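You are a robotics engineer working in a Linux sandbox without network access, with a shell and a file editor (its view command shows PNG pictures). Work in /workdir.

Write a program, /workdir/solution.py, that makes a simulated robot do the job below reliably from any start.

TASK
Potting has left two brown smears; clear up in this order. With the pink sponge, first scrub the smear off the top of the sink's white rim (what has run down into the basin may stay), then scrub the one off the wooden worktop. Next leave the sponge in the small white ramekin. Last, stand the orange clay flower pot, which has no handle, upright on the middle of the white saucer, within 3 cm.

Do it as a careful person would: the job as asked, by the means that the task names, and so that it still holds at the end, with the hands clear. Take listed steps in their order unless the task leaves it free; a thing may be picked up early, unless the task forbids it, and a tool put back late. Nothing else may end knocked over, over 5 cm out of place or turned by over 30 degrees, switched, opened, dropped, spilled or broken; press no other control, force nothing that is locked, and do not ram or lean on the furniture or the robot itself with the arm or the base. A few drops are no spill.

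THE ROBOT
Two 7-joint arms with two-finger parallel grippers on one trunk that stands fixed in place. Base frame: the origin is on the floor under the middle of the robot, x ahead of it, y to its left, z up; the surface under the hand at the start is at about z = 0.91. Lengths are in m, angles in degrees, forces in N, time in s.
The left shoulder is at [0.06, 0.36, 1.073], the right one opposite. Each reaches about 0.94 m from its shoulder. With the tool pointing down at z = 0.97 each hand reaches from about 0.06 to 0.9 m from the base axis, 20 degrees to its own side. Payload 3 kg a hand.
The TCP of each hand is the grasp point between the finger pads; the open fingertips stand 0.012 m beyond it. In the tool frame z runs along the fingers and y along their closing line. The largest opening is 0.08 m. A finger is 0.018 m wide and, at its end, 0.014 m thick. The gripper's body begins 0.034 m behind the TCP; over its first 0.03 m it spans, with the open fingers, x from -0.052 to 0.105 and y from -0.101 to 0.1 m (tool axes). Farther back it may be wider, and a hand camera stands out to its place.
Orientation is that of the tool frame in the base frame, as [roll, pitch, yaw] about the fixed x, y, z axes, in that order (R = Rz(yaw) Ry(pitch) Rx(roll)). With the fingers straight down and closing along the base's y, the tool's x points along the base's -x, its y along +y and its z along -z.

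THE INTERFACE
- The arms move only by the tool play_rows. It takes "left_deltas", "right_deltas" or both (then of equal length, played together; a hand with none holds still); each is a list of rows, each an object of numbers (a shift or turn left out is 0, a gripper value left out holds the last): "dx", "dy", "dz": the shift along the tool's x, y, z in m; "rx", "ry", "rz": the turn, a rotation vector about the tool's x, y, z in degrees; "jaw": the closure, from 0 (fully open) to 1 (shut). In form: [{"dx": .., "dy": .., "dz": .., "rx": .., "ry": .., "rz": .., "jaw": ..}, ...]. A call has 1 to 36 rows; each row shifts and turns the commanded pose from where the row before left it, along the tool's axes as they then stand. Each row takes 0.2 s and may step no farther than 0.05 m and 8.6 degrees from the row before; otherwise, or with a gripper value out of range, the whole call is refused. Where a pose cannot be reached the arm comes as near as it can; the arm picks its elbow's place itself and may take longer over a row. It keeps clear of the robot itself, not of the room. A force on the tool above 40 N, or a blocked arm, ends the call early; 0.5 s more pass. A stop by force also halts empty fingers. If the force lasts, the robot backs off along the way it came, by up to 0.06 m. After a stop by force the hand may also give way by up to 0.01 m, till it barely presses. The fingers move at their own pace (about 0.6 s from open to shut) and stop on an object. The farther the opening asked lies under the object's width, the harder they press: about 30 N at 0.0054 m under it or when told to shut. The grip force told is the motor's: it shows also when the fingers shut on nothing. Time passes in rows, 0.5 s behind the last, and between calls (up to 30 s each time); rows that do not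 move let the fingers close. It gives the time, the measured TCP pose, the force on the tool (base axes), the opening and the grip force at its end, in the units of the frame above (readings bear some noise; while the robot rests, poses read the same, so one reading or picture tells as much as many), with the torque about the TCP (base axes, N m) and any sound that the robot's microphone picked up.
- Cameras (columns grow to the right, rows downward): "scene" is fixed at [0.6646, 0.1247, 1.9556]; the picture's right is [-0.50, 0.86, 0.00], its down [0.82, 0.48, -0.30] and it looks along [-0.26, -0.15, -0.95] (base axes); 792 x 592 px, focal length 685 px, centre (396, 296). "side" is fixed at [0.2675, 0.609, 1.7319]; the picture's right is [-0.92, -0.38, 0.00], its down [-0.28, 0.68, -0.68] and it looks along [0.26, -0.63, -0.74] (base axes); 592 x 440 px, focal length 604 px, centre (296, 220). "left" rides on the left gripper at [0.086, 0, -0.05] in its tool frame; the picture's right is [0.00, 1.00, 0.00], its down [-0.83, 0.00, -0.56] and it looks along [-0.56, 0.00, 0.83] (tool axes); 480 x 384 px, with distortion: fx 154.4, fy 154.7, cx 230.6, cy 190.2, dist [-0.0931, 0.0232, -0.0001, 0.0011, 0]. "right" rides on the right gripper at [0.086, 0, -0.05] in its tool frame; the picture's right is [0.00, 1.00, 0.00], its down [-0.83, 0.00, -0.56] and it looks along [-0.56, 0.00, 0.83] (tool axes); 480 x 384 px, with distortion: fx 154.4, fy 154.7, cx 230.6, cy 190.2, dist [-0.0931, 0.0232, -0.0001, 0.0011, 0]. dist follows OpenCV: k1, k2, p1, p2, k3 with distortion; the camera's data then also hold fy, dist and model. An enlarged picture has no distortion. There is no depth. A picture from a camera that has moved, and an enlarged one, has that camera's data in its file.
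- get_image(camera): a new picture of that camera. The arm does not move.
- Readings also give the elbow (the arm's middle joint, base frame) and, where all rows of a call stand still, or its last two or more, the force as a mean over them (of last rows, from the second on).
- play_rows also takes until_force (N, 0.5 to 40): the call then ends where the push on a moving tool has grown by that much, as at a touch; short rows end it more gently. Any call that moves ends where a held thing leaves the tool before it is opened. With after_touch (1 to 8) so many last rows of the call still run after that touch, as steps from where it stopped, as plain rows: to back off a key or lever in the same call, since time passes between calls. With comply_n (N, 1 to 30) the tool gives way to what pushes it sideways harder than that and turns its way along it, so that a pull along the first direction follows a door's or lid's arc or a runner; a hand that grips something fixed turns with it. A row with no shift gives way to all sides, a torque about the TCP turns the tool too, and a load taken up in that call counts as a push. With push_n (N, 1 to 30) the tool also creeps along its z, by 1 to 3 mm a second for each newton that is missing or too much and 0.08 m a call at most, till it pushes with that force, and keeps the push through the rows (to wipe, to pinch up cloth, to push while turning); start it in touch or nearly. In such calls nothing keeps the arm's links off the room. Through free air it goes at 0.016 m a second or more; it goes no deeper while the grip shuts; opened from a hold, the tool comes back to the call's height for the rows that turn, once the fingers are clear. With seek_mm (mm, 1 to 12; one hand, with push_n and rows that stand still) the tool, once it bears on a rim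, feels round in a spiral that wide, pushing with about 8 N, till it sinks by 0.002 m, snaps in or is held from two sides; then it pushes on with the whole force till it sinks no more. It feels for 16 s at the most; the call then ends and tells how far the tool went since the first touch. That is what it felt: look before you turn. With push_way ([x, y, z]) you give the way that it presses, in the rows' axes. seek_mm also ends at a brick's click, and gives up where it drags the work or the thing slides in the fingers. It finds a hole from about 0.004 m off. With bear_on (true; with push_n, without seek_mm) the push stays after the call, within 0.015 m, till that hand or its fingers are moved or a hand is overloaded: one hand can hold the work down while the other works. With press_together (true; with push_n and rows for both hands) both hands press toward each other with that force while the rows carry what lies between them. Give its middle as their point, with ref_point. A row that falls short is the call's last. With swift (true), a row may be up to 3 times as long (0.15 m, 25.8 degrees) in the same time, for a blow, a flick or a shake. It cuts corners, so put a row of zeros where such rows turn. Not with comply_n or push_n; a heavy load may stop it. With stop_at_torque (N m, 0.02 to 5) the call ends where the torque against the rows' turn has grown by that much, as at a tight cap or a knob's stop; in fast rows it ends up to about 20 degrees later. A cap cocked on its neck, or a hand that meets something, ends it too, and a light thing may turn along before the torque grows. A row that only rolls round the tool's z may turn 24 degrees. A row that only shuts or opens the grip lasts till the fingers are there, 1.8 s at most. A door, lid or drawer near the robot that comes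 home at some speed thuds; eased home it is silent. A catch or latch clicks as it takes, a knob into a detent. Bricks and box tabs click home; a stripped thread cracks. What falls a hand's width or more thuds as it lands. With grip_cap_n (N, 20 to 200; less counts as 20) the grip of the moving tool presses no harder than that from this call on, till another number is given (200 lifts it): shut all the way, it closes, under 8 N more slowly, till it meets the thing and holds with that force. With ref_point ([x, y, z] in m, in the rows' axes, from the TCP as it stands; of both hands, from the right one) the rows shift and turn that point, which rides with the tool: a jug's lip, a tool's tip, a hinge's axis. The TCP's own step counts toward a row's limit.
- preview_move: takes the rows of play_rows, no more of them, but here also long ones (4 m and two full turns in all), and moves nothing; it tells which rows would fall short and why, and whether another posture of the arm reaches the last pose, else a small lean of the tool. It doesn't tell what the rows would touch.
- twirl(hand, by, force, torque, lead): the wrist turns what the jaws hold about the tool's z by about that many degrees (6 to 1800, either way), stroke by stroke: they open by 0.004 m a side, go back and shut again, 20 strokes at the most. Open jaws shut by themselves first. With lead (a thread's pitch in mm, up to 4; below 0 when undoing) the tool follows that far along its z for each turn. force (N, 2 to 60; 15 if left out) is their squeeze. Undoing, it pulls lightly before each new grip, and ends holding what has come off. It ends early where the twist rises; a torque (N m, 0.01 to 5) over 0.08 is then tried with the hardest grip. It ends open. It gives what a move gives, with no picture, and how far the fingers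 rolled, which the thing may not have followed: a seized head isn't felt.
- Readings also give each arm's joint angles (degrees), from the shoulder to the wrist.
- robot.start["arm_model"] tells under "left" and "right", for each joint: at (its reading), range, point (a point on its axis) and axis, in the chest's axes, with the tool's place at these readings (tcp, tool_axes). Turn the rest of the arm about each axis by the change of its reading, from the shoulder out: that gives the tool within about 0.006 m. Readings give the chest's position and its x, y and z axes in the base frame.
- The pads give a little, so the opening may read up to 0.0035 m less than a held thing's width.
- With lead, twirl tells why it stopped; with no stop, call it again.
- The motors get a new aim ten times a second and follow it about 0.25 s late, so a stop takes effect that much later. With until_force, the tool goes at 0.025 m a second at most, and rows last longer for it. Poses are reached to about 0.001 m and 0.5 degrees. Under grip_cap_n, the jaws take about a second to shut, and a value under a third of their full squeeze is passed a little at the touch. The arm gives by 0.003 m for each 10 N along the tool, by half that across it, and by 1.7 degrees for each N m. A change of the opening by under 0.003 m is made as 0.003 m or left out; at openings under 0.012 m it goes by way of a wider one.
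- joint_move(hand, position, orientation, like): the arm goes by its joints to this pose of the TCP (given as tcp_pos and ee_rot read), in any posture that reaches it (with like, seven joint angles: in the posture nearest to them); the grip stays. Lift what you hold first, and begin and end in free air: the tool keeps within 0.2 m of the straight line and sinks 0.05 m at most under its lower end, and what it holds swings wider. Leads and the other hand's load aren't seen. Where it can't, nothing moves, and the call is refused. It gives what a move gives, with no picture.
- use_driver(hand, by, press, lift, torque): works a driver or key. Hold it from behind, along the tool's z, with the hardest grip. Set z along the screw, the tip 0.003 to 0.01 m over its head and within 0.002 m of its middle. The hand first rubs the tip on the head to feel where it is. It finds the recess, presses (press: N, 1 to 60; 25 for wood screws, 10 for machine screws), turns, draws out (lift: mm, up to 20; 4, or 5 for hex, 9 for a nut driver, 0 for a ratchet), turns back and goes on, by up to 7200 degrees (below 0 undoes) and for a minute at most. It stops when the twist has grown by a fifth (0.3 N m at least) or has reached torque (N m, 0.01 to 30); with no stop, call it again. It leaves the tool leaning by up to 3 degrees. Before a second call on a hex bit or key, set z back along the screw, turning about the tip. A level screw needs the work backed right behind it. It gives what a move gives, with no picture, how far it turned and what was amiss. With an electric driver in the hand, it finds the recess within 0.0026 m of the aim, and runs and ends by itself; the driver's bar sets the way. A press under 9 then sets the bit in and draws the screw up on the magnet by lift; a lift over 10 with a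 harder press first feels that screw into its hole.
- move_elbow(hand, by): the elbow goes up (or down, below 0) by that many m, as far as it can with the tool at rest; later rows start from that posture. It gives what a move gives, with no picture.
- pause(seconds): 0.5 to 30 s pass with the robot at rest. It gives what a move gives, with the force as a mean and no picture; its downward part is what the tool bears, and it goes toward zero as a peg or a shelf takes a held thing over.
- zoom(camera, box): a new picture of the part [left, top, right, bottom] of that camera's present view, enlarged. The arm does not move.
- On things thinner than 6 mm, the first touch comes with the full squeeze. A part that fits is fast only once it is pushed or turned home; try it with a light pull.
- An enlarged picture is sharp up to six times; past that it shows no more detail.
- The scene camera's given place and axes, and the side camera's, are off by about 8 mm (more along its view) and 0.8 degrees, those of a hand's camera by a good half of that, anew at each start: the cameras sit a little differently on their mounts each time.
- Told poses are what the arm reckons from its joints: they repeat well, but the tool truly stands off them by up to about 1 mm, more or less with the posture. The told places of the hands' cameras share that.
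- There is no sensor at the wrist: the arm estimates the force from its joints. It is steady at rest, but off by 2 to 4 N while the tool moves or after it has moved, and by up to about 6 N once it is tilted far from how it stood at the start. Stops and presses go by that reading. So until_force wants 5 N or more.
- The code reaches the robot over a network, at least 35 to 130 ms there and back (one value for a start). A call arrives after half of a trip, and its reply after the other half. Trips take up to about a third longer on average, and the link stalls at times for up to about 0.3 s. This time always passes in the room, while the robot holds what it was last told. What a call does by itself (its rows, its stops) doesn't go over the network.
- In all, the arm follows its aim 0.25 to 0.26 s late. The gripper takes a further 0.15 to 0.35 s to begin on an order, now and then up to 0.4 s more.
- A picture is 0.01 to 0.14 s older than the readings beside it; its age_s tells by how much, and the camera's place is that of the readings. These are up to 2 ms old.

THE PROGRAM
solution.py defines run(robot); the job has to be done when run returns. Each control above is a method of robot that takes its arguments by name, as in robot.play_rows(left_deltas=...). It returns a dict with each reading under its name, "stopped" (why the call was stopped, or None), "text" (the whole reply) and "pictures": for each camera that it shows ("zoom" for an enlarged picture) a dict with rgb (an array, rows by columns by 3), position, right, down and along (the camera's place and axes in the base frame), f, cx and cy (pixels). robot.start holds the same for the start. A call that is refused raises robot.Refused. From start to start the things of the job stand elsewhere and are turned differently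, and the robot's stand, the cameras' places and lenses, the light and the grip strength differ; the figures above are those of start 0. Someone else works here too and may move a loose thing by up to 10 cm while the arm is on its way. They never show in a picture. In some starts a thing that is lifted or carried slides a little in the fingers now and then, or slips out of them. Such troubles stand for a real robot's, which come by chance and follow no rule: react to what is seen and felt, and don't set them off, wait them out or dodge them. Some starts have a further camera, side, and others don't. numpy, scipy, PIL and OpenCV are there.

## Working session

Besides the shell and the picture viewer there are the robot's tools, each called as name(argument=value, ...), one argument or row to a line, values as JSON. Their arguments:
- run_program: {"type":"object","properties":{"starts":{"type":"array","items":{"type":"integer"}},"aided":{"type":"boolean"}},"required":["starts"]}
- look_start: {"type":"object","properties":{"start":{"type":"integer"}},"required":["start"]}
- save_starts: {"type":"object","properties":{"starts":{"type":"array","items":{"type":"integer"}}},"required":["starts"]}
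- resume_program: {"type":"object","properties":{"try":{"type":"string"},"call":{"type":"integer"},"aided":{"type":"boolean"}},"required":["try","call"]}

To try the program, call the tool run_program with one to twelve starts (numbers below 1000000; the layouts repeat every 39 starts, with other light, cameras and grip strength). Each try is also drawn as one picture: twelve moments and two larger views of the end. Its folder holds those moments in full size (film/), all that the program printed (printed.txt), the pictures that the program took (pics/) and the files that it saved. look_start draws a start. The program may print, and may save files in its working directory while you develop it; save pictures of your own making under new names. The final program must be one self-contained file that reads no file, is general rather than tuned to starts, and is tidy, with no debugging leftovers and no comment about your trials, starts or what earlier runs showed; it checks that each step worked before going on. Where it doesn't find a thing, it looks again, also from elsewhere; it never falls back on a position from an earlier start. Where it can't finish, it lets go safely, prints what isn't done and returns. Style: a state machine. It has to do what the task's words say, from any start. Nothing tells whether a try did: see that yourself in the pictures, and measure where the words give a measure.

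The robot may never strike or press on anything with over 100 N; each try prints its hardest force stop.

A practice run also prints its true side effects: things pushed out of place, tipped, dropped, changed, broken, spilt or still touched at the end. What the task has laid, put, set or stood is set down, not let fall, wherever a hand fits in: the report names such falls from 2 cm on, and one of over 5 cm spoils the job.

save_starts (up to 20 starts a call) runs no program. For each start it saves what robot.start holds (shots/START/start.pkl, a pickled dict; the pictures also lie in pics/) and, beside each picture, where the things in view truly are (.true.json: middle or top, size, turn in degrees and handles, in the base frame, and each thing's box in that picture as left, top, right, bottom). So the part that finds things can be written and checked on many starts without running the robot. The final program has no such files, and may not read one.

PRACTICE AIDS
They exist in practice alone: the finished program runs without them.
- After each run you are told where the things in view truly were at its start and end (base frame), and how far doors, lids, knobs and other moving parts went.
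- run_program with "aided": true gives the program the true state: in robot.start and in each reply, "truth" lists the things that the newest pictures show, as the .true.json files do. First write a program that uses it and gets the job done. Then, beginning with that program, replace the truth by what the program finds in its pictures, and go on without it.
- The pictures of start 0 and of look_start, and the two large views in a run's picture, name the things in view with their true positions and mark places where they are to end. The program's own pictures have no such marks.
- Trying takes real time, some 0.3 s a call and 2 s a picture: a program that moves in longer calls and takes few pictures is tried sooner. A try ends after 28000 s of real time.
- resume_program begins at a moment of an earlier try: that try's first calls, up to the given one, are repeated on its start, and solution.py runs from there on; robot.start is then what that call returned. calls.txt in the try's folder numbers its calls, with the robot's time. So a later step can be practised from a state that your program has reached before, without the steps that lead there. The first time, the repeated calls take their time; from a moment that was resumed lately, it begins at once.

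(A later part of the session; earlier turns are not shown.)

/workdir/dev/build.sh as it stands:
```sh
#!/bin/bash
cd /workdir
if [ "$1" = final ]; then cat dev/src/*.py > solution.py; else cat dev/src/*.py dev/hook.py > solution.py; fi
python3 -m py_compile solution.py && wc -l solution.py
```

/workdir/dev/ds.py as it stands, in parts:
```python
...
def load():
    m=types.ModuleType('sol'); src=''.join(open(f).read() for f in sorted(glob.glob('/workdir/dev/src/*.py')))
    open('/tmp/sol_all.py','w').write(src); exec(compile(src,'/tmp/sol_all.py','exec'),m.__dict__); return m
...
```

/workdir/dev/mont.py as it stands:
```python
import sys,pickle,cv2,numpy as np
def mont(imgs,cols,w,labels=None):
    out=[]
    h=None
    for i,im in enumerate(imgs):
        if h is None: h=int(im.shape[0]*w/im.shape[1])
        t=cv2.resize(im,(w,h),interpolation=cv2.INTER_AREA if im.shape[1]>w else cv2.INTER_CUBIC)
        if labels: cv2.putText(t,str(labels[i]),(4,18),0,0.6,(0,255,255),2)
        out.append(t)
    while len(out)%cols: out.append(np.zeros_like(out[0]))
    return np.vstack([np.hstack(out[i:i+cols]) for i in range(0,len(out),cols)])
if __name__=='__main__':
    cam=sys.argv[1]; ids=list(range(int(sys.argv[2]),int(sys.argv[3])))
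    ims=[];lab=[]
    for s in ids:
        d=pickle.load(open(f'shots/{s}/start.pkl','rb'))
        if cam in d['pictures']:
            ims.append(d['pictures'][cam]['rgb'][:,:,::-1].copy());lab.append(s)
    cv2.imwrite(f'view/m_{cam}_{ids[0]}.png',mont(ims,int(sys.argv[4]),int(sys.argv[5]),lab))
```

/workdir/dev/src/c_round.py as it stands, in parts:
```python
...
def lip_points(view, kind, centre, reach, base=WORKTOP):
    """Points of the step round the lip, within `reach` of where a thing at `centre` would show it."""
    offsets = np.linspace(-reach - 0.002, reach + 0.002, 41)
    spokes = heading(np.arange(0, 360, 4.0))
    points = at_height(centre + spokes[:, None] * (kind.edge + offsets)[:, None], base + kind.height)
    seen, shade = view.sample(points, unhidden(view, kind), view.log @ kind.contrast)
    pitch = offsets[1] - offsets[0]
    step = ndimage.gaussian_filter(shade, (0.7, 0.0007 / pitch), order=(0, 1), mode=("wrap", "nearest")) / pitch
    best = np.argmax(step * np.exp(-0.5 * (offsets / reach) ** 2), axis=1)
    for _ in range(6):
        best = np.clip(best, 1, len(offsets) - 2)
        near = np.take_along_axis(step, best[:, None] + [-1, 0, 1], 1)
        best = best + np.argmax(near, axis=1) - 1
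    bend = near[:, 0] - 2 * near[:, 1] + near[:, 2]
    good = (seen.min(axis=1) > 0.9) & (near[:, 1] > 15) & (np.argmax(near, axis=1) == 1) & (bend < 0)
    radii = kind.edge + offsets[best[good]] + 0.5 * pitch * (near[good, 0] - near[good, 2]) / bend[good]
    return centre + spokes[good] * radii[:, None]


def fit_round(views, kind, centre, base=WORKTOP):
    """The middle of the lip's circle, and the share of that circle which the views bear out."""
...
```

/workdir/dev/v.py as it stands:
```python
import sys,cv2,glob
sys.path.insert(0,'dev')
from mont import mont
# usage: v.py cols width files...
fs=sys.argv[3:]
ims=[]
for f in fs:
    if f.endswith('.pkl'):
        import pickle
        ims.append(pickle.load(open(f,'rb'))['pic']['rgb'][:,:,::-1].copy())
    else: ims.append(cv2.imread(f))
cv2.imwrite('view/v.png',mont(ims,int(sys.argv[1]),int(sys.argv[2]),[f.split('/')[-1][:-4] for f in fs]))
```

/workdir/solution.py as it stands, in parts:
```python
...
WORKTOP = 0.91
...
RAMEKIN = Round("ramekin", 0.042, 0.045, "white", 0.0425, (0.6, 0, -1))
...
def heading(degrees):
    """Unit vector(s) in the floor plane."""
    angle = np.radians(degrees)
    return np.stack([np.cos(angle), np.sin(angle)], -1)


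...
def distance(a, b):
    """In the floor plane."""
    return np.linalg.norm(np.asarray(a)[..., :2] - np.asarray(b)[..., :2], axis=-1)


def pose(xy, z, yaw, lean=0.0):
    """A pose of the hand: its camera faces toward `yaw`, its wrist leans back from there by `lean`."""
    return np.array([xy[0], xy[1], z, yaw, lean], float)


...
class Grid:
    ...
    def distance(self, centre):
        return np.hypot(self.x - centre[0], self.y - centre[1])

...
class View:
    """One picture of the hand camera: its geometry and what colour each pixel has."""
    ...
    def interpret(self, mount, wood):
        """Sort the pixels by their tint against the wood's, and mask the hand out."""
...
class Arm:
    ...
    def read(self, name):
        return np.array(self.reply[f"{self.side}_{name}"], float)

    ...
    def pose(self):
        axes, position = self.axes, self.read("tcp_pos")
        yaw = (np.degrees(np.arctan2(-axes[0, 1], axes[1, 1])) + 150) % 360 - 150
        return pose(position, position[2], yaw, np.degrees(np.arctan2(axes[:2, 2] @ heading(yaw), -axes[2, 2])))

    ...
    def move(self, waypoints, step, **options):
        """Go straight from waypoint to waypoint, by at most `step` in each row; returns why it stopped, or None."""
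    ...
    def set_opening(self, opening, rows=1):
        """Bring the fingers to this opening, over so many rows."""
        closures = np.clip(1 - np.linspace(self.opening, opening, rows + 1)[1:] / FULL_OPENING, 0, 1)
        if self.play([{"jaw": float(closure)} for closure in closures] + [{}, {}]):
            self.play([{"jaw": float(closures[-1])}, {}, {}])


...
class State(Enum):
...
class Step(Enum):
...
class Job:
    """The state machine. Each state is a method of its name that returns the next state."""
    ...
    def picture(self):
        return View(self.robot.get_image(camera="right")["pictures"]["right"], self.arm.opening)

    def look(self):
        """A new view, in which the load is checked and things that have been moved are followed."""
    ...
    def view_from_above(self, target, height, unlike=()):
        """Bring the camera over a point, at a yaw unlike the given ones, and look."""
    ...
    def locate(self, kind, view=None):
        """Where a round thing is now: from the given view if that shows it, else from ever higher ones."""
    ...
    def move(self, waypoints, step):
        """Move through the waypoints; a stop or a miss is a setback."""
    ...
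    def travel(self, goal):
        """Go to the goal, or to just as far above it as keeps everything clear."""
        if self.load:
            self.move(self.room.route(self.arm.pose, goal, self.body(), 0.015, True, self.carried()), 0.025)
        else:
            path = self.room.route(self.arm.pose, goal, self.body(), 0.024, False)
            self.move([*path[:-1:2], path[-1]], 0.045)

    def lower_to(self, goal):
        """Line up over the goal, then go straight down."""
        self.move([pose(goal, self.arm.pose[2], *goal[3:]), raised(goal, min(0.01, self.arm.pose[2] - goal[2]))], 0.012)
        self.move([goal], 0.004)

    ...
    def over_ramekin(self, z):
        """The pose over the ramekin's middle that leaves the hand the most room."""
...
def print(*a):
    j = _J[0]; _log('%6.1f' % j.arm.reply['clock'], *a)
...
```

View /workdir/view/v.png

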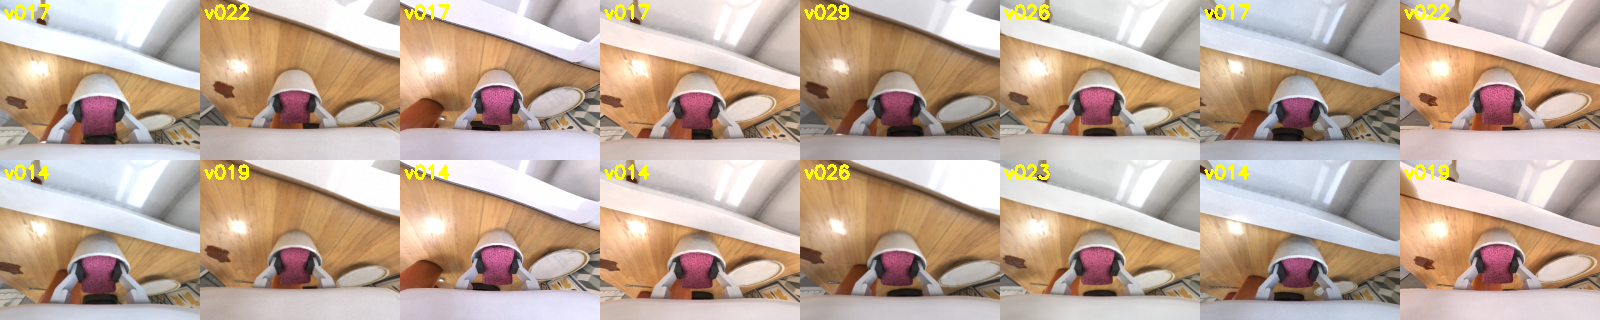

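```bash
cd /workdir && grep -n "969\|949\|951" dev/e*.py | cut -c1-220; ls runs | tr '\n' ' '; grep -n "dbg sight ('ramekin'" runs/012_start4/log.txt | tail -12 | cut -c1-120
```

```text
dev/e2.py:15:    for z in (.955,.953,.951,.949,.947):
dev/e5.py:24:    for z in (.958,.954,.951): b.go(h,[x,y,z],Y,step=.002); b.play(h,[{},{},{}],'rest')
dev/e5.py:27:    b.play(h,b.rows(p,R,[([x+.04,y,.951],Y),([x-.04,y,.951],Y)]*2,step=.0121),'scrub')
dev/e5.py:36:    b.go(h,[*X,.969],Y,step=.004); look('in',[*X,.95])
dev/e5.py:40:    for z in (.97,.96,.954,.951):
dev/e6.py:12:    b.go(h,[*X,.969],Y,step=.004); b.play(h,[{},{}]); look('in',[*X,.95])
dev/e6.py:16:    for z in (.965,.955,.949):
dev/e6.py:25:        b.go(h,[X0[0],X0[1]+d,.951],Y,step=.004)
003_start0 004_start0 005_start0 006_start0 007_start34 008_start0 009_start1 009_start10 009_start14 009_start19 009_start28 009_start30 009_start34 009_start8 010_start13 010_start2 010_start20 010_start24 010_start26 010_start36 010_start38 010_start5 011_start0 011_start20 011_start34 011_start5 012_start1 012_start11 012_start15 012_start16 012_start4 012_start6 012_start7 012_start9 101:         dbg sight ('ramekin', 1.0, np.float64(0.0005458498804883617))
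103:         dbg sight ('ramekin', 1.0, np.float64(0.0005458498804883617))
110:         dbg sight ('ramekin', 0.3333333333333333, np.float64(0.0003890631303386741))
112:         dbg sight ('ramekin', 0.3333333333333333, np.float64(0.0003890631303386741))
116:         dbg sight ('ramekin', 0.0, np.float64(0.0))
118:         dbg sight ('ramekin', 0.0, np.float64(0.0))
126:         dbg sight ('ramekin', 1.0, np.float64(0.00037874520688654115))
128:         dbg sight ('ramekin', 1.0, np.float64(0.00037874520688654115))
135:         dbg sight ('ramekin', 0.4166666666666667, np.float64(0.0006819641966649737))
137:         dbg sight ('ramekin', 0.4166666666666667, np.float64(0.0006819641966649737))
141:         dbg sight ('ramekin', 0.0, np.float64(0.0))
143:         dbg sight ('ramekin', 0.0, np.float64(0.0))
```

```bash
cd /workdir && cat dev/e6.py | cut -c1-200; grep -h -i "sponge\|ramek" runs/008_start0/printed.txt | cut -c1-200 | head -14; python3 dev/v.py 4 400 runs/012_start4/v0{11,12,13}.pkl runs/012_start6/v012.pkl
```

```text
def run(robot):
    b=B(robot); h='left'; b.show=lambda *a:None
    b.r.start['pictures']=b.r.get_image(camera='left')['pictures']
    def look(tag,P,half=.07):
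        b.zoom_at(h,P,half,tag)
        s=b.truth('pink sponge'); r=b.truth('ramekin')
        print('  T',b.last[h+'_force'],s['centre'],[c[2] for c in s['corners']],s['top_z'],r['centre'],r['tilt'])
    Y=down(-90)
    b.go(h,[.533,-.02,1.0],Y)
    X0=np.array([.63,-.024]); X=X0+OFF
    b.go(h,[*X,1.0],Y)
    b.go(h,[*X,.969],Y,step=.004); b.play(h,[{},{}]); look('in',[*X,.95])
    b.play(h,[{'jaw':float(j)} for j in np.linspace(.65,.25,5)]+[{},{}]); look('open',[*X,.95])
    b.go(h,[*X,.995],Y,step=.005)
    b.jaw(h,.016); look('shut',[*X,.95])
    for z in (.965,.955,.949):
        b.go(h,[*X,z],Y,step=.004); b.play(h,[{},{},{}],'rest'); print(z,b.last[h+'_force'])
    look('pressed',[*X,.95])
    b.go(h,[*X,1.0],Y,step=.008)
    b.go(h,[X[0],X[1]-.08,1.05],Y)
    look('out',[*X,.94])
    for d in (.014,-.014):
        b.go(h,[X0[0],X0[1]+d,1.0],Y)
        b.go(h,[X0[0],X0[1]+d,.97],Y,step=.01)
        b.go(h,[X0[0],X0[1]+d,.951],Y,step=.004)
        b.go(h,[X0[0],X0[1]+d,1.0],Y,step=.008)
    b.go(h,[X[0],X[1]-.08,1.05],Y)
    look('out',[*X,.94])
```

View /workdir/view/v.png

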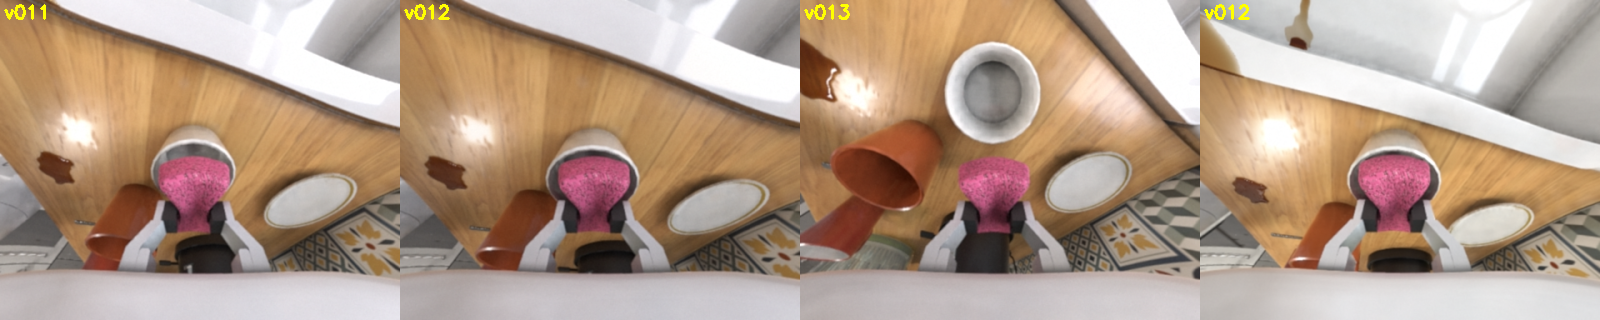

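```bash
cd /workdir && python3 - <<'E'
p='dev/src/c_round.py'; s=open(p).read()
s=s.replace('''    best = np.argmax(step * np.exp''','''    step *= ndimage.minimum_filter1d(seen, 3, axis=1) > 0.9
    best = np.argmax(step * np.exp''')
s=s.replace("good = (seen.min(axis=1) > 0.9) & (near[:, 1] > 15)","good = (near.min(axis=1) > 0) & (near[:, 1] > 15)")
open(p,'w').write(s)
E
dev/build.sh >/dev/null; cat > dev/t11.py <<'E'
import sys,glob,pickle,numpy as np,types,os
S=types.ModuleType('S'); exec(''.join(open(f).read() for f in sorted(glob.glob('/workdir/dev/src/*.py'))),S.__dict__)
def view(f):
    d=pickle.load(open(f,'rb'))
    if d['mount'] is None: return None,None
    return S.View(d['pic'],d['read']['right_opening']).interpret(d['mount'],d['wood']), d['read']
if __name__=='__main__':
  rng=np.random.default_rng(0)
  for d in sorted(glob.glob('/workdir/runs/01[12]_*')):
    out=[]
    for f in sorted(glob.glob(d+'/v*.pkl')):
        v,r=view(f)
        if v is None: continue
        T={t['name']:np.array(t['centre']) for t in r['truth']}
        if 'ramekin' not in T or T['ramekin'][2]>.934 or S.distance(T['ramekin'],r['right_tcp_pos'])>.01 or r['right_tcp_pos'][2]<.965: continue
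        c,sh=S.fit_round([v],S.RAMEKIN,T['ramekin'][:2])
        wrong=[]
        for k in range(12):
            n=T['ramekin'][:2]+S.heading(k*30)*rng.uniform(.012,.06); c2,s2=S.fit_round([v],S.RAMEKIN,n)
            wrong.append(s2*(S.distance(c2,n)<.004))
        out.append('z%d %.2f e%.1f w%.2f'%(r['right_tcp_pos'][2]*1000-900,sh,S.distance(c,T['ramekin'])*1000,max(wrong)))
    print(d[-7:],' | '.join(out[:5]))
E
python3 dev/t11.py
cat > dev/x1.py <<'E'

# ---- experiment: ways to press the sponge in
import os
_S = int(os.getcwd().rsplit('start', 1)[1])
_VAR, _OFF = {1:('chx',0),4:('hcx',0),6:('xhc',0),7:('chx',.003),15:('hcx',-.003),16:('xhc',.003)}[_S]
def _state(self, tag):
    r = self.robot.get_image(camera='right'); self.picture(); T = {t['name']: t for t in r['truth']}
    s, k = T['pink sponge'], T['ramekin']; C = np.array(s['corners'])
    print('STATE', tag, 'z', s['centre'][2], 'top', s['top_z'], 'corners', np.round(C[:, 2] * 1000 - 900).astype(int), 'ram', k['centre'], 'F', self.arm.read('force'))
    w = C[:, 2] - C[:, 2].mean(); hi = w @ (C[:, :2] - C[:, :2].mean(axis=0))
    return np.array(k['centre'][:2]), hi / np.linalg.norm(hi), s['centre'][2]
def _leave(self):
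    lip = WORKTOP + RAMEKIN.height
    self.travel(self.over_ramekin(lip + .045))
    c = self.locate(RAMEKIN, self.look())
    if distance(c, self.arm.pose) > .008: return State.LEAVE_SPONGE
    yaw = self.arm.pose[3]
    P = lambda z: pose(c + _OFF * heading(yaw), z, yaw)
    self.lower_to(P(lip + .032))
    c = self.locate(RAMEKIN, self.look())
    if distance(c, self.arm.pose) > .008: return State.LEAVE_SPONGE
    self.lower_to(P(.969)); self.load = None
    self.arm.set_opening(.06, rows=5)
    self.arm.move([P(1.0)], .005); self.arm.set_opening(0.0)
    c, hi, z = _state(self, 'released')
    for v in _VAR:
        sign = np.sign(hi @ heading(yaw))
        if v == 'x': self.arm.set_opening(.02)
        g = dict(c=pose(c, .947, yaw), h=pose(c + .014 * sign * heading(yaw), .949, yaw), x=pose(c, .949, yaw + 90))[v]
        self.arm.move([pose(g, 1.0, g[3]), pose(g, .98, g[3])], .01)
        self.arm.move([g], .003); _state(self, v + ' down')
        self.arm.move([pose(g, 1.0, g[3])], .008); self.arm.set_opening(0.0)
        self.arm.move([pose(c, 1.0, yaw)], .01)
        c, hi, z = _state(self, v)
    self.view_from_above(c, lip + .07)
    return State.FINISH
Job.leave_sponge = _leave
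Job.finish = lambda self: None
_init = Job.__init__
def _init2(self, robot):
    _init(self, robot); self.done |= {Step.RIM, Step.WORKTOP}
Job.__init__ = _init2
E
cat dev/x1.py >> solution.py && python3 -m py_compile solution.py
```

```text
_start0 z126 0.62 e0.8 w0.15 | z99 0.63 e0.7 w0.18 | z87 0.63 e0.9 w0.10 | z69 0.58 e1.1 w0.00
start20 
start34 z98 0.60 e1.3 w0.22 | z99 0.60 e1.1 w0.27 | z87 0.62 e1.2 w0.18 | z68 0.57 e1.4 w0.37
_start5 z99 0.58 e1.6 w0.25 | z98 0.60 e1.4 w0.00 | z87 0.60 e1.8 w0.18 | z69 0.55 e1.8 w0.22 | z94 0.70 e1.4 w0.23
_start1 z99 0.55 e2.0 w0.00 | z86 0.50 e1.9 w0.13
start11 z100 0.62 e1.7 w0.20 | z86 0.60 e1.8 w0.13
start15 z99 0.60 e2.2 w0.20 | z87 0.60 e3.2 w0.22
start16 z100 0.58 e1.6 w0.32 | z86 0.62 e1.7 w0.00
_start4 z100 0.58 e1.0 w0.00 | z87 0.60 e0.9 w0.37 | z99 0.57 e0.9 w0.23 | z86 0.58 e1.1 w0.17 | z99 0.57 e0.8 w0.22
_start6 z100 0.58 e0.4 w0.22 | z86 0.63 e0.5 w0.12 | z100 0.58 e0.4 w0.30 | z86 0.62 e0.1 w0.17 | z99 0.60 e0.5 w0.00
_start7 z99 0.57 e0.2 w0.30 | z86 0.57 e0.3 w0.27
_start9 z99 0.58 e1.2 w0.17 | z86 0.62 e1.0 w0.32
```

run_program(
  starts=[1,4,6,7,15,16],
  aided=true,
)

```text
start 1: the program ran to its end; ended at 91 s after 70 calls; force stops 0; side effects: none; picture: runs/013_start1/film.png
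truly, at the start (base frame, m): pink sponge middle [0.38, -0.02, 0.923]; ramekin middle [0.503, -0.002, 0.933], turned 3.0 degrees; flower pot middle [0.452, -0.126, 0.95], turned 20.0 degrees; saucer middle [0.726, -0.114, 0.92], turned 0.0 degrees; kettle lid middle [0.605, -0.337, 1.125], turned to -0.0 degrees (shut 0.0, open 82.0); tap spout middle [0.712, 0.345, 1.175], turned to 0.0 degrees (shut -50.0, open 50.0); kettle middle [0.595, -0.363, 1.024], turned -110.0 degrees; kettle switch middle [0.496, -0.352, 0.948], turned to 0.0 degrees (shut 0.0, open 14.0); kettle base middle [0.606, -0.333, 0.921], turned -110.0 degrees; cold tap middle [0.78, 0.274, 0.97], turned to 0.0 degrees (shut 0.0, open 90.0); kettle plug middle [0.821, -0.45, 1.114], turned -90.0 degrees; red mug middle [0.356, -0.397, 0.956], turned -70.0 degrees; sink plug middle [0.78, 0.12, 0.947], turned -90.0 degrees; long spoon middle [0.36, -0.28, 0.913], turned -82.0 degrees; fox planter middle [0.893, 0.087, 1.068], turned -90.0 degrees; vinegar cruet middle [0.913, 0.22, 1.085], turned -90.0 degrees
truly, at the end (base frame, m): pink sponge middle [0.505, -0.009, 0.932]; ramekin middle [0.505, -0.009, 0.933], turned 3.0 degrees; flower pot middle [0.452, -0.126, 0.95], turned 20.0 degrees; saucer middle [0.726, -0.114, 0.92], turned 0.0 degrees; long spoon middle [0.36, -0.28, 0.913], turned -82.0 degrees; kettle base middle [0.606, -0.333, 0.921], turned -110.0 degrees; kettle lid middle [0.605, -0.337, 1.125], turned to -0.0 degrees (shut 0.0, open 82.0); kettle middle [0.595, -0.363, 1.024], turned -110.0 degrees; kettle switch middle [0.496, -0.352, 0.948], turned to 0.0 degrees (shut 0.0, open 14.0); sink plug middle [0.78, 0.12, 0.947], turned -90.0 degrees; red mug middle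 [0.356, -0.397, 0.956], turned -70.0 degrees; fox planter middle [0.893, 0.087, 1.068], turned -90.0 degrees; cold tap middle [0.78, 0.274, 0.97], turned to 0.0 degrees (shut 0.0, open 90.0); tap spout middle [0.712, 0.345, 1.175], turned to 0.0 degrees (shut -50.0, open 50.0); kettle cord middle [0.787, -0.431, 0.963]
truly, parts that move: kettle lid turns from 0 (shut) to 82 (open) degrees: -0 at the start, -0 to -0 on the way, -0 at the end; tap spout turns from -50 (shut) to 50 (open) degrees: 0 at the start, 0 to 0 on the way, 0 at the end; kettle switch turns from 0 (shut) to 14 (open) degrees: 0 at the start, 0 to 0 on the way, 0 at the end; cold tap turns from 0 (shut) to 90 (open) degrees: 0 at the start, 0 to 0 on the way, 0 at the end; salad spinner lid turns from 0 (shut) to 100 (open) degrees: -0 at the start, -0 to -0 on the way, -0 at the end
done ['RIM', 'WORKTOP'] visits {} cpu 6

start 4: the program ran to its end; ended at 87 s after 70 calls; force stops 0; side effects: none; picture: runs/013_start4/film.png
truly, at the start (base frame, m): pink sponge middle [0.38, -0.02, 0.923]; ramekin middle [0.485, -0.049, 0.933], turned -164.0 degrees; flower pot middle [0.422, -0.165, 0.95], turned 84.0 degrees; saucer middle [0.691, -0.086, 0.92], turned -96.0 degrees; kettle lid middle [0.605, -0.337, 1.125], turned to -0.0 degrees (shut 0.0, open 82.0); tap spout middle [0.712, 0.345, 1.175], turned to 0.0 degrees (shut -50.0, open 50.0); kettle middle [0.595, -0.363, 1.024], turned -110.0 degrees; kettle switch middle [0.496, -0.352, 0.948], turned to 0.0 degrees (shut 0.0, open 14.0); red mug middle [0.356, -0.397, 0.956], turned -70.0 degrees; cold tap middle [0.78, 0.274, 0.97], turned to 0.0 degrees (shut 0.0, open 90.0); vinegar cruet middle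 [0.913, 0.22, 1.085], turned -90.0 degrees; long spoon middle [0.36, -0.28, 0.913], turned -82.0 degrees; sink plug middle [0.78, 0.12, 0.947], turned -90.0 degrees; fox planter middle [0.893, 0.087, 1.068], turned -90.0 degrees; kettle base middle [0.606, -0.333, 0.921], turned -110.0 degrees; salad spinner lid middle [0.389, -0.64, 1.051], turned to -0.0 degrees (shut 0.0, open 100.0)
truly, at the end (base frame, m): pink sponge middle [0.485, -0.048, 0.932]; ramekin middle [0.485, -0.047, 0.933], turned -164.0 degrees; flower pot middle [0.422, -0.165, 0.95], turned 84.0 degrees; saucer middle [0.691, -0.086, 0.92], turned -96.0 degrees; long spoon middle [0.36, -0.28, 0.913], turned -82.0 degrees; kettle switch middle [0.496, -0.352, 0.948], turned to 0.0 degrees (shut 0.0, open 14.0); kettle middle [0.595, -0.363, 1.024], turned -110.0 degrees; kettle base middle [0.606, -0.333, 0.921], turned -110.0 degrees; kettle lid middle [0.605, -0.337, 1.125], turned to -0.0 degrees (shut 0.0, open 82.0); red mug middle [0.356, -0.397, 0.956], turned -70.0 degrees; sink plug middle [0.78, 0.12, 0.947], turned -90.0 degrees; fox planter middle [0.893, 0.087, 1.068], turned -90.0 degrees; tap spout middle [0.712, 0.345, 1.175], turned to 0.0 degrees (shut -50.0, open 50.0); kettle cord middle [0.787, -0.431, 0.963]
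truly, parts that move: kettle lid turns from 0 (shut) to 82 (open) degrees: -0 at the start, -0 to -0 on the way, -0 at the end; tap spout turns from -50 (shut) to 50 (open) degrees: 0 at the start, 0 to 0 on the way, 0 at the end; kettle switch turns from 0 (shut) to 14 (open) degrees: 0 at the start, 0 to 0 on the way, 0 at the end; cold tap turns from 0 (shut) to 90 (open) degrees: 0 at the start, 0 to 0 on the way, 0 at the end; salad spinner lid turns from 0 (shut) to 100 (open) degrees: -0 at the start, -0 to -0 on the way, -0 at the end; kettle socket switch turns from -9 (shut) to 9 (open) degrees: 9 at the start, 9 to 9 on the way, 9 at the end; salad spinner basket turns from 0 (shut) to 360 (open) degrees: -0 at the start, -0 to -0 on the way, -0 at the end
done ['RIM', 'WORKTOP'] visits {} cpu 6

start 6: the program ran to its end; ended at 92 s after 70 calls; force stops 0; side effects: none; picture: runs/013_start6/film.png
truly, at the start (base frame, m): pink sponge middle [0.38, -0.07, 0.923]; ramekin middle [0.5, -0.056, 0.933], turned -125.0 degrees; flower pot middle [0.443, -0.2, 0.95], turned -86.0 degrees; saucer middle [0.692, -0.142, 0.92], turned -82.0 degrees; kettle lid middle [0.605, -0.387, 1.125], turned to -0.0 degrees (shut 0.0, open 82.0); tap spout middle [0.712, 0.295, 1.175], turned to 0.0 degrees (shut -50.0, open 50.0); kettle middle [0.595, -0.413, 1.024], turned -110.0 degrees; kettle switch middle [0.496, -0.402, 0.948], turned to 0.0 degrees (shut 0.0, open 14.0); red mug middle [0.356, -0.447, 0.956], turned -70.0 degrees; long spoon middle [0.36, -0.33, 0.913], turned -82.0 degrees; kettle base middle [0.606, -0.383, 0.921], turned -110.0 degrees; sink plug middle [0.78, 0.07, 0.947], turned -90.0 degrees; fox planter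 middle [0.893, 0.037, 1.068], turned -90.0 degrees; cold tap middle [0.78, 0.224, 0.97], turned to 0.0 degrees (shut 0.0, open 90.0); vinegar cruet middle [0.913, 0.17, 1.085], turned -90.0 degrees; salad spinner lid middle [0.389, -0.69, 1.051], turned to -0.0 degrees (shut 0.0, open 100.0)
truly, at the end (base frame, m): pink sponge middle [0.499, -0.054, 0.932]; ramekin middle [0.499, -0.054, 0.933], turned -125.0 degrees; flower pot middle [0.443, -0.2, 0.95], turned -86.0 degrees; saucer middle [0.692, -0.142, 0.92], turned -82.0 degrees; long spoon middle [0.36, -0.33, 0.913], turned -82.0 degrees; kettle lid middle [0.605, -0.387, 1.125], turned to -0.0 degrees (shut 0.0, open 82.0); kettle base middle [0.606, -0.383, 0.921], turned -110.0 degrees; kettle switch middle [0.496, -0.402, 0.948], turned to 0.0 degrees (shut 0.0, open 14.0); kettle middle [0.595, -0.413, 1.024], turned -110.0 degrees; sink plug middle [0.78, 0.07, 0.947], turned -90.0 degrees; red mug middle [0.356, -0.447, 0.956], turned -70.0 degrees; fox planter middle [0.893, 0.037, 1.068], turned -90.0 degrees; cold tap middle [0.78, 0.224, 0.97], turned to 0.0 degrees (shut 0.0, open 90.0); tap spout middle [0.712, 0.295, 1.175], turned to 0.0 degrees (shut -50.0, open 50.0)
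truly, parts that move: kettle lid turns from 0 (shut) to 82 (open) degrees: -0 at the start, -0 to -0 on the way, -0 at the end; tap spout turns from -50 (shut) to 50 (open) degrees: 0 at the start, 0 to 0 on the way, 0 at the end; kettle switch turns from 0 (shut) to 14 (open) degrees: 0 at the start, 0 to 0 on the way, 0 at the end; cold tap turns from 0 (shut) to 90 (open) degrees: 0 at the start, 0 to 0 on the way, 0 at the end; salad spinner lid turns from 0 (shut) to 100 (open) degrees: -0 at the start, -0 to -0 on the way, -0 at the end
done ['RIM', 'WORKTOP'] visits {} cpu 6

start 7: the program ran to its end; ended at 94 s after 69 calls; force stops 0; side effects: none; picture: runs/013_start7/film.png
truly, at the start (base frame, m): pink sponge middle [0.38, -0.02, 0.923]; ramekin middle [0.569, 0.001, 0.933], turned 150.0 degrees; flower pot middle [0.48, -0.17, 0.95], turned -90.0 degrees; saucer middle [0.737, -0.128, 0.92], turned 96.0 degrees; kettle lid middle [0.605, -0.337, 1.125], turned to -0.0 degrees (shut 0.0, open 82.0); kettle middle [0.595, -0.363, 1.024], turned -110.0 degrees; tap spout middle [0.712, 0.345, 1.175], turned to 0.0 degrees (shut -50.0, open 50.0); kettle switch middle [0.496, -0.352, 0.948], turned to 0.0 degrees (shut 0.0, open 14.0); kettle base middle [0.606, -0.333, 0.921], turned -110.0 degrees; red mug middle [0.356, -0.397, 0.956], turned -70.0 degrees; kettle plug middle [0.821, -0.45, 1.114], turned -90.0 degrees; kettle socket switch middle [0.829, -0.476, 1.149], turned to 9.0 degrees (shut -9.0, open 9.0); salad spinner lid middle [0.389, -0.64, 1.051], turned to -0.0 degrees (shut 0.0, open 100.0); cold tap middle [0.78, 0.274, 0.97], turned to 0.0 degrees (shut 0.0, open 90.0); long spoon middle [0.36,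 -0.28, 0.913], turned -82.0 degrees; sink plug middle [0.78, 0.12, 0.947], turned -90.0 degrees
truly, at the end (base frame, m): pink sponge middle [0.571, -0.007, 0.933]; ramekin middle [0.571, -0.006, 0.933], turned 148.0 degrees; flower pot middle [0.48, -0.17, 0.95], turned -90.0 degrees; saucer middle [0.737, -0.128, 0.92], turned 96.0 degrees; sink plug middle [0.78, 0.12, 0.947], turned -90.0 degrees; kettle base middle [0.606, -0.333, 0.921], turned -110.0 degrees; kettle lid middle [0.605, -0.337, 1.125], turned to -0.0 degrees (shut 0.0, open 82.0); kettle middle [0.595, -0.363, 1.024], turned -110.0 degrees; kettle switch middle [0.496, -0.352, 0.948], turned to 0.0 degrees (shut 0.0, open 14.0); fox planter middle [0.893, 0.087, 1.068], turned -90.0 degrees; long spoon middle [0.36, -0.28, 0.913], turned -82.0 degrees; cold tap middle [0.78, 0.274, 0.97], turned to 0.0 degrees (shut 0.0, open 90.0); kettle cord middle [0.787, -0.431, 0.963]; red mug middle [0.356, -0.397, 0.956], turned -70.0 degrees; vinegar cruet middle [0.913, 0.22, 1.085], turned -90.0 degrees; tap spout middle [0.712, 0.345, 1.175], turned to 0.0 degrees (shut -50.0, open 50.0)
truly, parts that move: kettle lid turns from 0 (shut) to 82 (open) degrees: -0 at the start, -0 to -0 on the way, -0 at the end; tap spout turns from -50 (shut) to 50 (open) degrees: 0 at the start, 0 to 0 on the way, 0 at the end; kettle switch turns from 0 (shut) to 14 (open) degrees: 0 at the start, 0 to 0 on the way, 0 at the end; kettle socket switch turns from -9 (shut) to 9 (open) degrees: 9 at the start, 9 to 9 on the way, 9 at the end; salad spinner lid turns from 0 (shut) to 100 (open) degrees: -0 at the start, -0 to -0 on the way, -0 at the end; cold tap turns from 0 (shut) to 90 (open) degrees: 0 at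 the start, 0 to 0 on the way, 0 at the end; salad spinner basket turns from 0 (shut) to 360 (open) degrees: -0 at the start, -0 to -0 on the way, -0 at the end
done ['RIM', 'WORKTOP'] visits {} cpu 6

start 15: the program ran to its end; ended at 90 s after 70 calls; force stops 0; side effects: none; picture: runs/013_start15/film.png
truly, at the start (base frame, m): pink sponge middle [0.38, -0.07, 0.923]; ramekin middle [0.598, -0.088, 0.933], turned -111.0 degrees; flower pot middle [0.412, -0.243, 0.95], turned -172.0 degrees; saucer middle [0.766, -0.111, 0.92], turned -55.0 degrees; tap spout middle [0.712, 0.295, 1.175], turned to 0.0 degrees (shut -50.0, open 50.0); kettle lid middle [0.605, -0.387, 1.125], turned to -0.0 degrees (shut 0.0, open 82.0); cold tap middle [0.78, 0.224, 0.97], turned to 0.0 degrees (shut 0.0, open 90.0); kettle middle [0.595, -0.413, 1.024], turned -110.0 degrees; kettle switch middle [0.496, -0.402, 0.948], turned to 0.0 degrees (shut 0.0, open 14.0); red mug middle [0.356, -0.448, 0.956], turned -70.0 degrees; sink plug middle [0.78, 0.07, 0.947], turned -90.0 degrees; long spoon middle [0.36, -0.33, 0.913], turned -82.0 degrees; fox planter middle [0.893, 0.037, 1.068], turned -90.0 degrees; vinegar cruet middle [0.913, 0.17, 1.085], turned -90.0 degrees; hot tap middle [0.78, 0.366, 0.97], turned to 0.0 degrees (shut 0.0, open 90.0); kettle base middle [0.606, -0.383, 0.921], turned -110.0 degrees
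truly, at the end (base frame, m): pink sponge middle [0.598, -0.09, 0.933]; ramekin middle [0.599, -0.091, 0.933], turned -111.0 degrees; flower pot middle [0.412, -0.243, 0.95], turned -172.0 degrees; saucer middle [0.766, -0.111, 0.92], turned -55.0 degrees; kettle base middle [0.606, -0.383, 0.921], turned -110.0 degrees; kettle lid middle [0.605, -0.387, 1.125], turned to -0.0 degrees (shut 0.0, open 82.0); kettle middle [0.595, -0.413, 1.024], turned -110.0 degrees; sink plug middle [0.78, 0.07, 0.947], turned -90.0 degrees; kettle switch middle [0.496, -0.402, 0.948], turned to 0.0 degrees (shut 0.0, open 14.0); fox planter middle [0.893, 0.037, 1.068], turned -90.0 degrees; long spoon middle [0.36, -0.33, 0.913], turned -82.0 degrees; kettle cord middle [0.787, -0.481, 0.963]; cold tap middle [0.78, 0.224, 0.97], turned to 0.0 degrees (shut 0.0, open 90.0); red mug middle [0.356, -0.448, 0.956], turned -70.0 degrees; cream jug middle [0.979, 0.073, 1.091], turned 60.0 degrees; vinegar cruet middle [0.913, 0.17, 1.085], turned -90.0 degrees
truly, parts that move: tap spout turns from -50 (shut) to 50 (open) degrees: 0 at the start, 0 to 0 on the way, 0 at the end; kettle lid turns from 0 (shut) to 82 (open) degrees: -0 at the start, -0 to -0 on the way, -0 at the end; cold tap turns from 0 (shut) to 90 (open) degrees: 0 at the start, 0 to 0 on the way, 0 at the end; kettle switch turns from 0 (shut) to 14 (open) degrees: 0 at the start, 0 to 0 on the way, 0 at the end; hot tap turns from 0 (shut) to 90 (open) degrees: 0 at the start, 0 to 0 on the way, 0 at the end; salad spinner lid turns from 0 (shut) to 100 (open) degrees: -0 at the start, -0 to -0 on the way, -0 at the end
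done ['RIM', 'WORKTOP'] visits {} cpu 6

start 16: the program ran to its end; ended at 94 s after 69 calls; force stops 0; side effects: none; picture: runs/013_start16/film.png
truly, at the start (base frame, m): pink sponge middle [0.53, -0.07, 0.923]; ramekin middle [0.668, -0.051, 0.933], turned 147.0 degrees; flower pot middle [0.648, -0.194, 0.95], turned -167.0 degrees; saucer middle [0.83, -0.096, 0.92], turned -156.0 degrees; kettle lid middle [0.755, -0.387, 1.125], turned to -0.0 degrees (shut 0.0, open 82.0); long spoon middle [0.51, -0.33, 0.913], turned -82.0 degrees; kettle switch middle [0.646, -0.402, 0.948], turned to 0.0 degrees (shut 0.0, open 14.0); red mug middle [0.506, -0.447, 0.956], turned -70.0 degrees; kettle middle [0.745, -0.413, 1.024], turned -110.0 degrees; kettle base middle [0.756, -0.383, 0.921], turned -110.0 degrees; salad spinner lid middle [0.539, -0.69, 1.051], turned to -0.0 degrees (shut 0.0, open 100.0); tap spout middle [0.862, 0.295, 1.175], turned to 0.0 degrees (shut -50.0, open 50.0)
truly, at the end (base frame, m): pink sponge middle [0.668, -0.049, 0.932]; ramekin middle [0.668, -0.049, 0.933], turned 147.0 degrees; flower pot middle [0.648, -0.194, 0.95], turned -167.0 degrees; saucer middle [0.83, -0.096, 0.92], turned -156.0 degrees; sink plug middle [0.93, 0.07, 0.947], turned -90.0 degrees; kettle base middle [0.756, -0.383, 0.921], turned -110.0 degrees; kettle lid middle [0.755, -0.387, 1.125], turned to -0.0 degrees (shut 0.0, open 82.0); kettle middle [0.745, -0.413, 1.024], turned -110.0 degrees; long spoon middle [0.51, -0.33, 0.913], turned -82.0 degrees; kettle switch middle [0.646, -0.402, 0.948], turned to 0.0 degrees (shut 0.0, open 14.0); fox planter middle [1.043, 0.037, 1.068], turned -90.0 degrees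; red mug middle [0.506, -0.447, 0.956], turned -70.0 degrees; cold tap middle [0.93, 0.224, 0.97], turned to 0.0 degrees (shut 0.0, open 90.0); kettle cord middle [0.937, -0.481, 0.963]
truly, parts that move: kettle lid turns from 0 (shut) to 82 (open) degrees: -0 at the start, -0 to -0 on the way, -0 at the end; kettle switch turns from 0 (shut) to 14 (open) degrees: 0 at the start, 0 to 0 on the way, 0 at the end; salad spinner lid turns from 0 (shut) to 100 (open) degrees: -0 at the start, -0 to -0 on the way, -0 at the end; tap spout turns from -50 (shut) to 50 (open) degrees: 0 at the start, 0 to 0 on the way, 0 at the end; cold tap turns from 0 (shut) to 90 (open) degrees: 0 at the start, 0 to 0 on the way, 0 at the end
done ['RIM', 'WORKTOP'] visits {} cpu 6
```

```bash
cd /workdir && for d in runs/013_*; do echo $d; grep STATE $d/log.txt | cut -c14-170; done; python3 dev/v.py 6 266 $(for d in runs/013_*; do ls $d/v*.pkl | tail -1; done)
```

```text
runs/013_start1
released z 0.947 top 0.979 corners [64 29 30 66] ram [0.504, -0.003, 0.933] F [-0.8  0.8  1.8]
c down z 0.935 top 0.961 corners [59 30 31 52] ram [0.504, -0.003, 0.933] F [2.5 2.2 6.7]
c z 0.947 top 0.979 corners [63 29 32 66] ram [0.505, -0.012, 0.933] F [0.4 0.5 2.8]
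h down z 0.928 top 0.942 corners [30 30 32 33] ram [0.505, -0.012, 0.933] F [ 1.6 -1.3  7.7]
h z 0.933 top 0.952 corners [46 30 32 48] ram [0.505, -0.009, 0.933] F [ 2.1 -0.8 -0.3]
x down z 0.928 top 0.944 corners [35 30 32 32] ram [0.505, -0.009, 0.933] F [0.4 0.8 6.4]
x z 0.932 top 0.95 corners [43 30 32 42] ram [0.505, -0.009, 0.933] F [0.5 0.7 2.3]
runs/013_start15
released z 0.947 top 0.979 corners [30 65 65 29] ram [0.598, -0.088, 0.933] F [ 0.4 -0.8 -2.5]
h down z 0.928 top 0.944 corners [32 30 33 30] ram [0.598, -0.088, 0.933] F [ 1.1 -0.9  4.5]
h z 0.934 top 0.953 corners [32 48 50 36] ram [0.599, -0.091, 0.933] F [-1.   1.1 -0.7]
c down z 0.929 top 0.948 corners [32 33 41 31] ram [0.599, -0.091, 0.933] F [-1.2 -2.7  4.1]
c z 0.934 top 0.953 corners [32 48 50 31] ram [0.599, -0.091, 0.933] F [ 1.4 -0.1 -1.1]
x down z 0.928 top 0.947 corners [32 29 26 31] ram [0.599, -0.091, 0.933] F [-1.3 -1.1  5.8]
x z 0.933 top 0.952 corners [32 45 49 31] ram [0.599, -0.091, 0.933] F [-1.1  0.4  0.1]
runs/013_start16
released z 0.947 top 0.978 corners [63 30 30 65] ram [0.669, -0.052, 0.933] F [ 0.4 -0.5  0. ]
x down z 0.928 top 0.944 corners [31 31 31 34] ram [0.669, -0.052, 0.933] F [-2.  -1.2  5. ]
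x z 0.934 top 0.954 corners [50 31 31 50] ram [0.668, -0.049, 0.933] F [-2.   0.3 -1.1]
h down z 0.928 top 0.942 corners [35 31 32 36] ram [0.668, -0.049, 0.933] F [-0.8  1.1  3.6]
h z 0.932 top 0.948 corners [43 31 31 43] ram [0.668, -0.049, 0.933] F [-0.8 -1.8 -1.8]
c down z 0.928 top 0.945 corners [42 31 32 37] ram [0.668, -0.049, 0.933] F [-0.5 -1.1  5.8]
c z 0.932 top 0.948 corners [43 31 32 44] ram [0.668, -0.049, 0.933] F [-1.  -0.6 -1.1]
runs/013_start4
released z 0.948 top 0.98 corners [67 30 29 67] ram [0.485, -0.05, 0.933] F [ 0.7  0.6 -1.8]
h down z 0.928 top 0.942 corners [31 32 31 30] ram [0.485, -0.05, 0.933] F [0.8 0.5 5.6]
h z 0.933 top 0.952 corners [48 32 31 46] ram [0.485, -0.047, 0.933] F [ 1.2  0.7 -0.6]
c down z 0.929 top 0.947 corners [33 32 31 39] ram [0.485, -0.047, 0.933] F [ 0.2 -0.5  4.4]
c z 0.933 top 0.952 corners [48 32 31 46] ram [0.485, -0.047, 0.933] F [ 0.3  0.2 -0.5]
x down z 0.928 top 0.944 corners [30 32 31 36] ram [0.485, -0.047, 0.933] F [-0.6 -0.1  4.8]
x z 0.932 top 0.949 corners [44 32 31 44] ram [0.485, -0.047, 0.933] F [ 0.4  0.9 -1.2]
runs/013_start6
released z 0.947 top 0.978 corners [64 30 30 66] ram [0.5, -0.056, 0.933] F [-0.3  0.1  0.2]
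x down z 0.928 top 0.946 corners [31 32 31 30] ram [0.5, -0.056, 0.933] F [-0.3 -0.7  6.4]
x z 0.935 top 0.956 corners [51 32 31 52] ram [0.499, -0.054, 0.933] F [ 0.1  0.3 -0.3]
h down z 0.928 top 0.943 corners [40 32 31 37] ram [0.499, -0.054, 0.933] F [ 1.3 -0.2  4.8]
h z 0.932 top 0.949 corners [42 32 31 44] ram [0.499, -0.054, 0.933] F [-0.5 -0.2  0.5]
c down z 0.928 top 0.946 corners [42 32 32 37] ram [0.499, -0.054, 0.933] F [-0.8  1.2  6.7]
c z 0.932 top 0.949 corners [42 31 32 44] ram [0.499, -0.054, 0.933] F [ 0.   1.4 -0.6]
runs/013_start7
released z 0.947 top 0.978 corners [63 30 31 65] ram [0.569, 0.0, 0.933] F [-0.2 -0.4 -0.5]
c down z 0.935 top 0.96 corners [56 32 32 58] ram [0.569, 0.0, 0.933] F [0.9 1.2 6.3]
c z 0.947 top 0.978 corners [63 30 30 65] ram [0.571, -0.008, 0.933] F [-0.4  1.1 -1.4]
h down z 0.928 top 0.944 corners [24 31 32 33] ram [0.571, -0.008, 0.933] F [-1.2 -3.2  4.7]
h z 0.934 top 0.954 corners [51 31 32 49] ram [0.571, -0.006, 0.933] F [-0.6 -0.5 -0.4]
x down z 0.928 top 0.944 corners [37 31 32 31] ram [0.571, -0.006, 0.933] F [ 0.1 -1.8  4. ]
x z 0.933 top 0.95 corners [46 31 31 45] ram [0.571, -0.006, 0.933] F [-0.6  0.3 -0.9]
```

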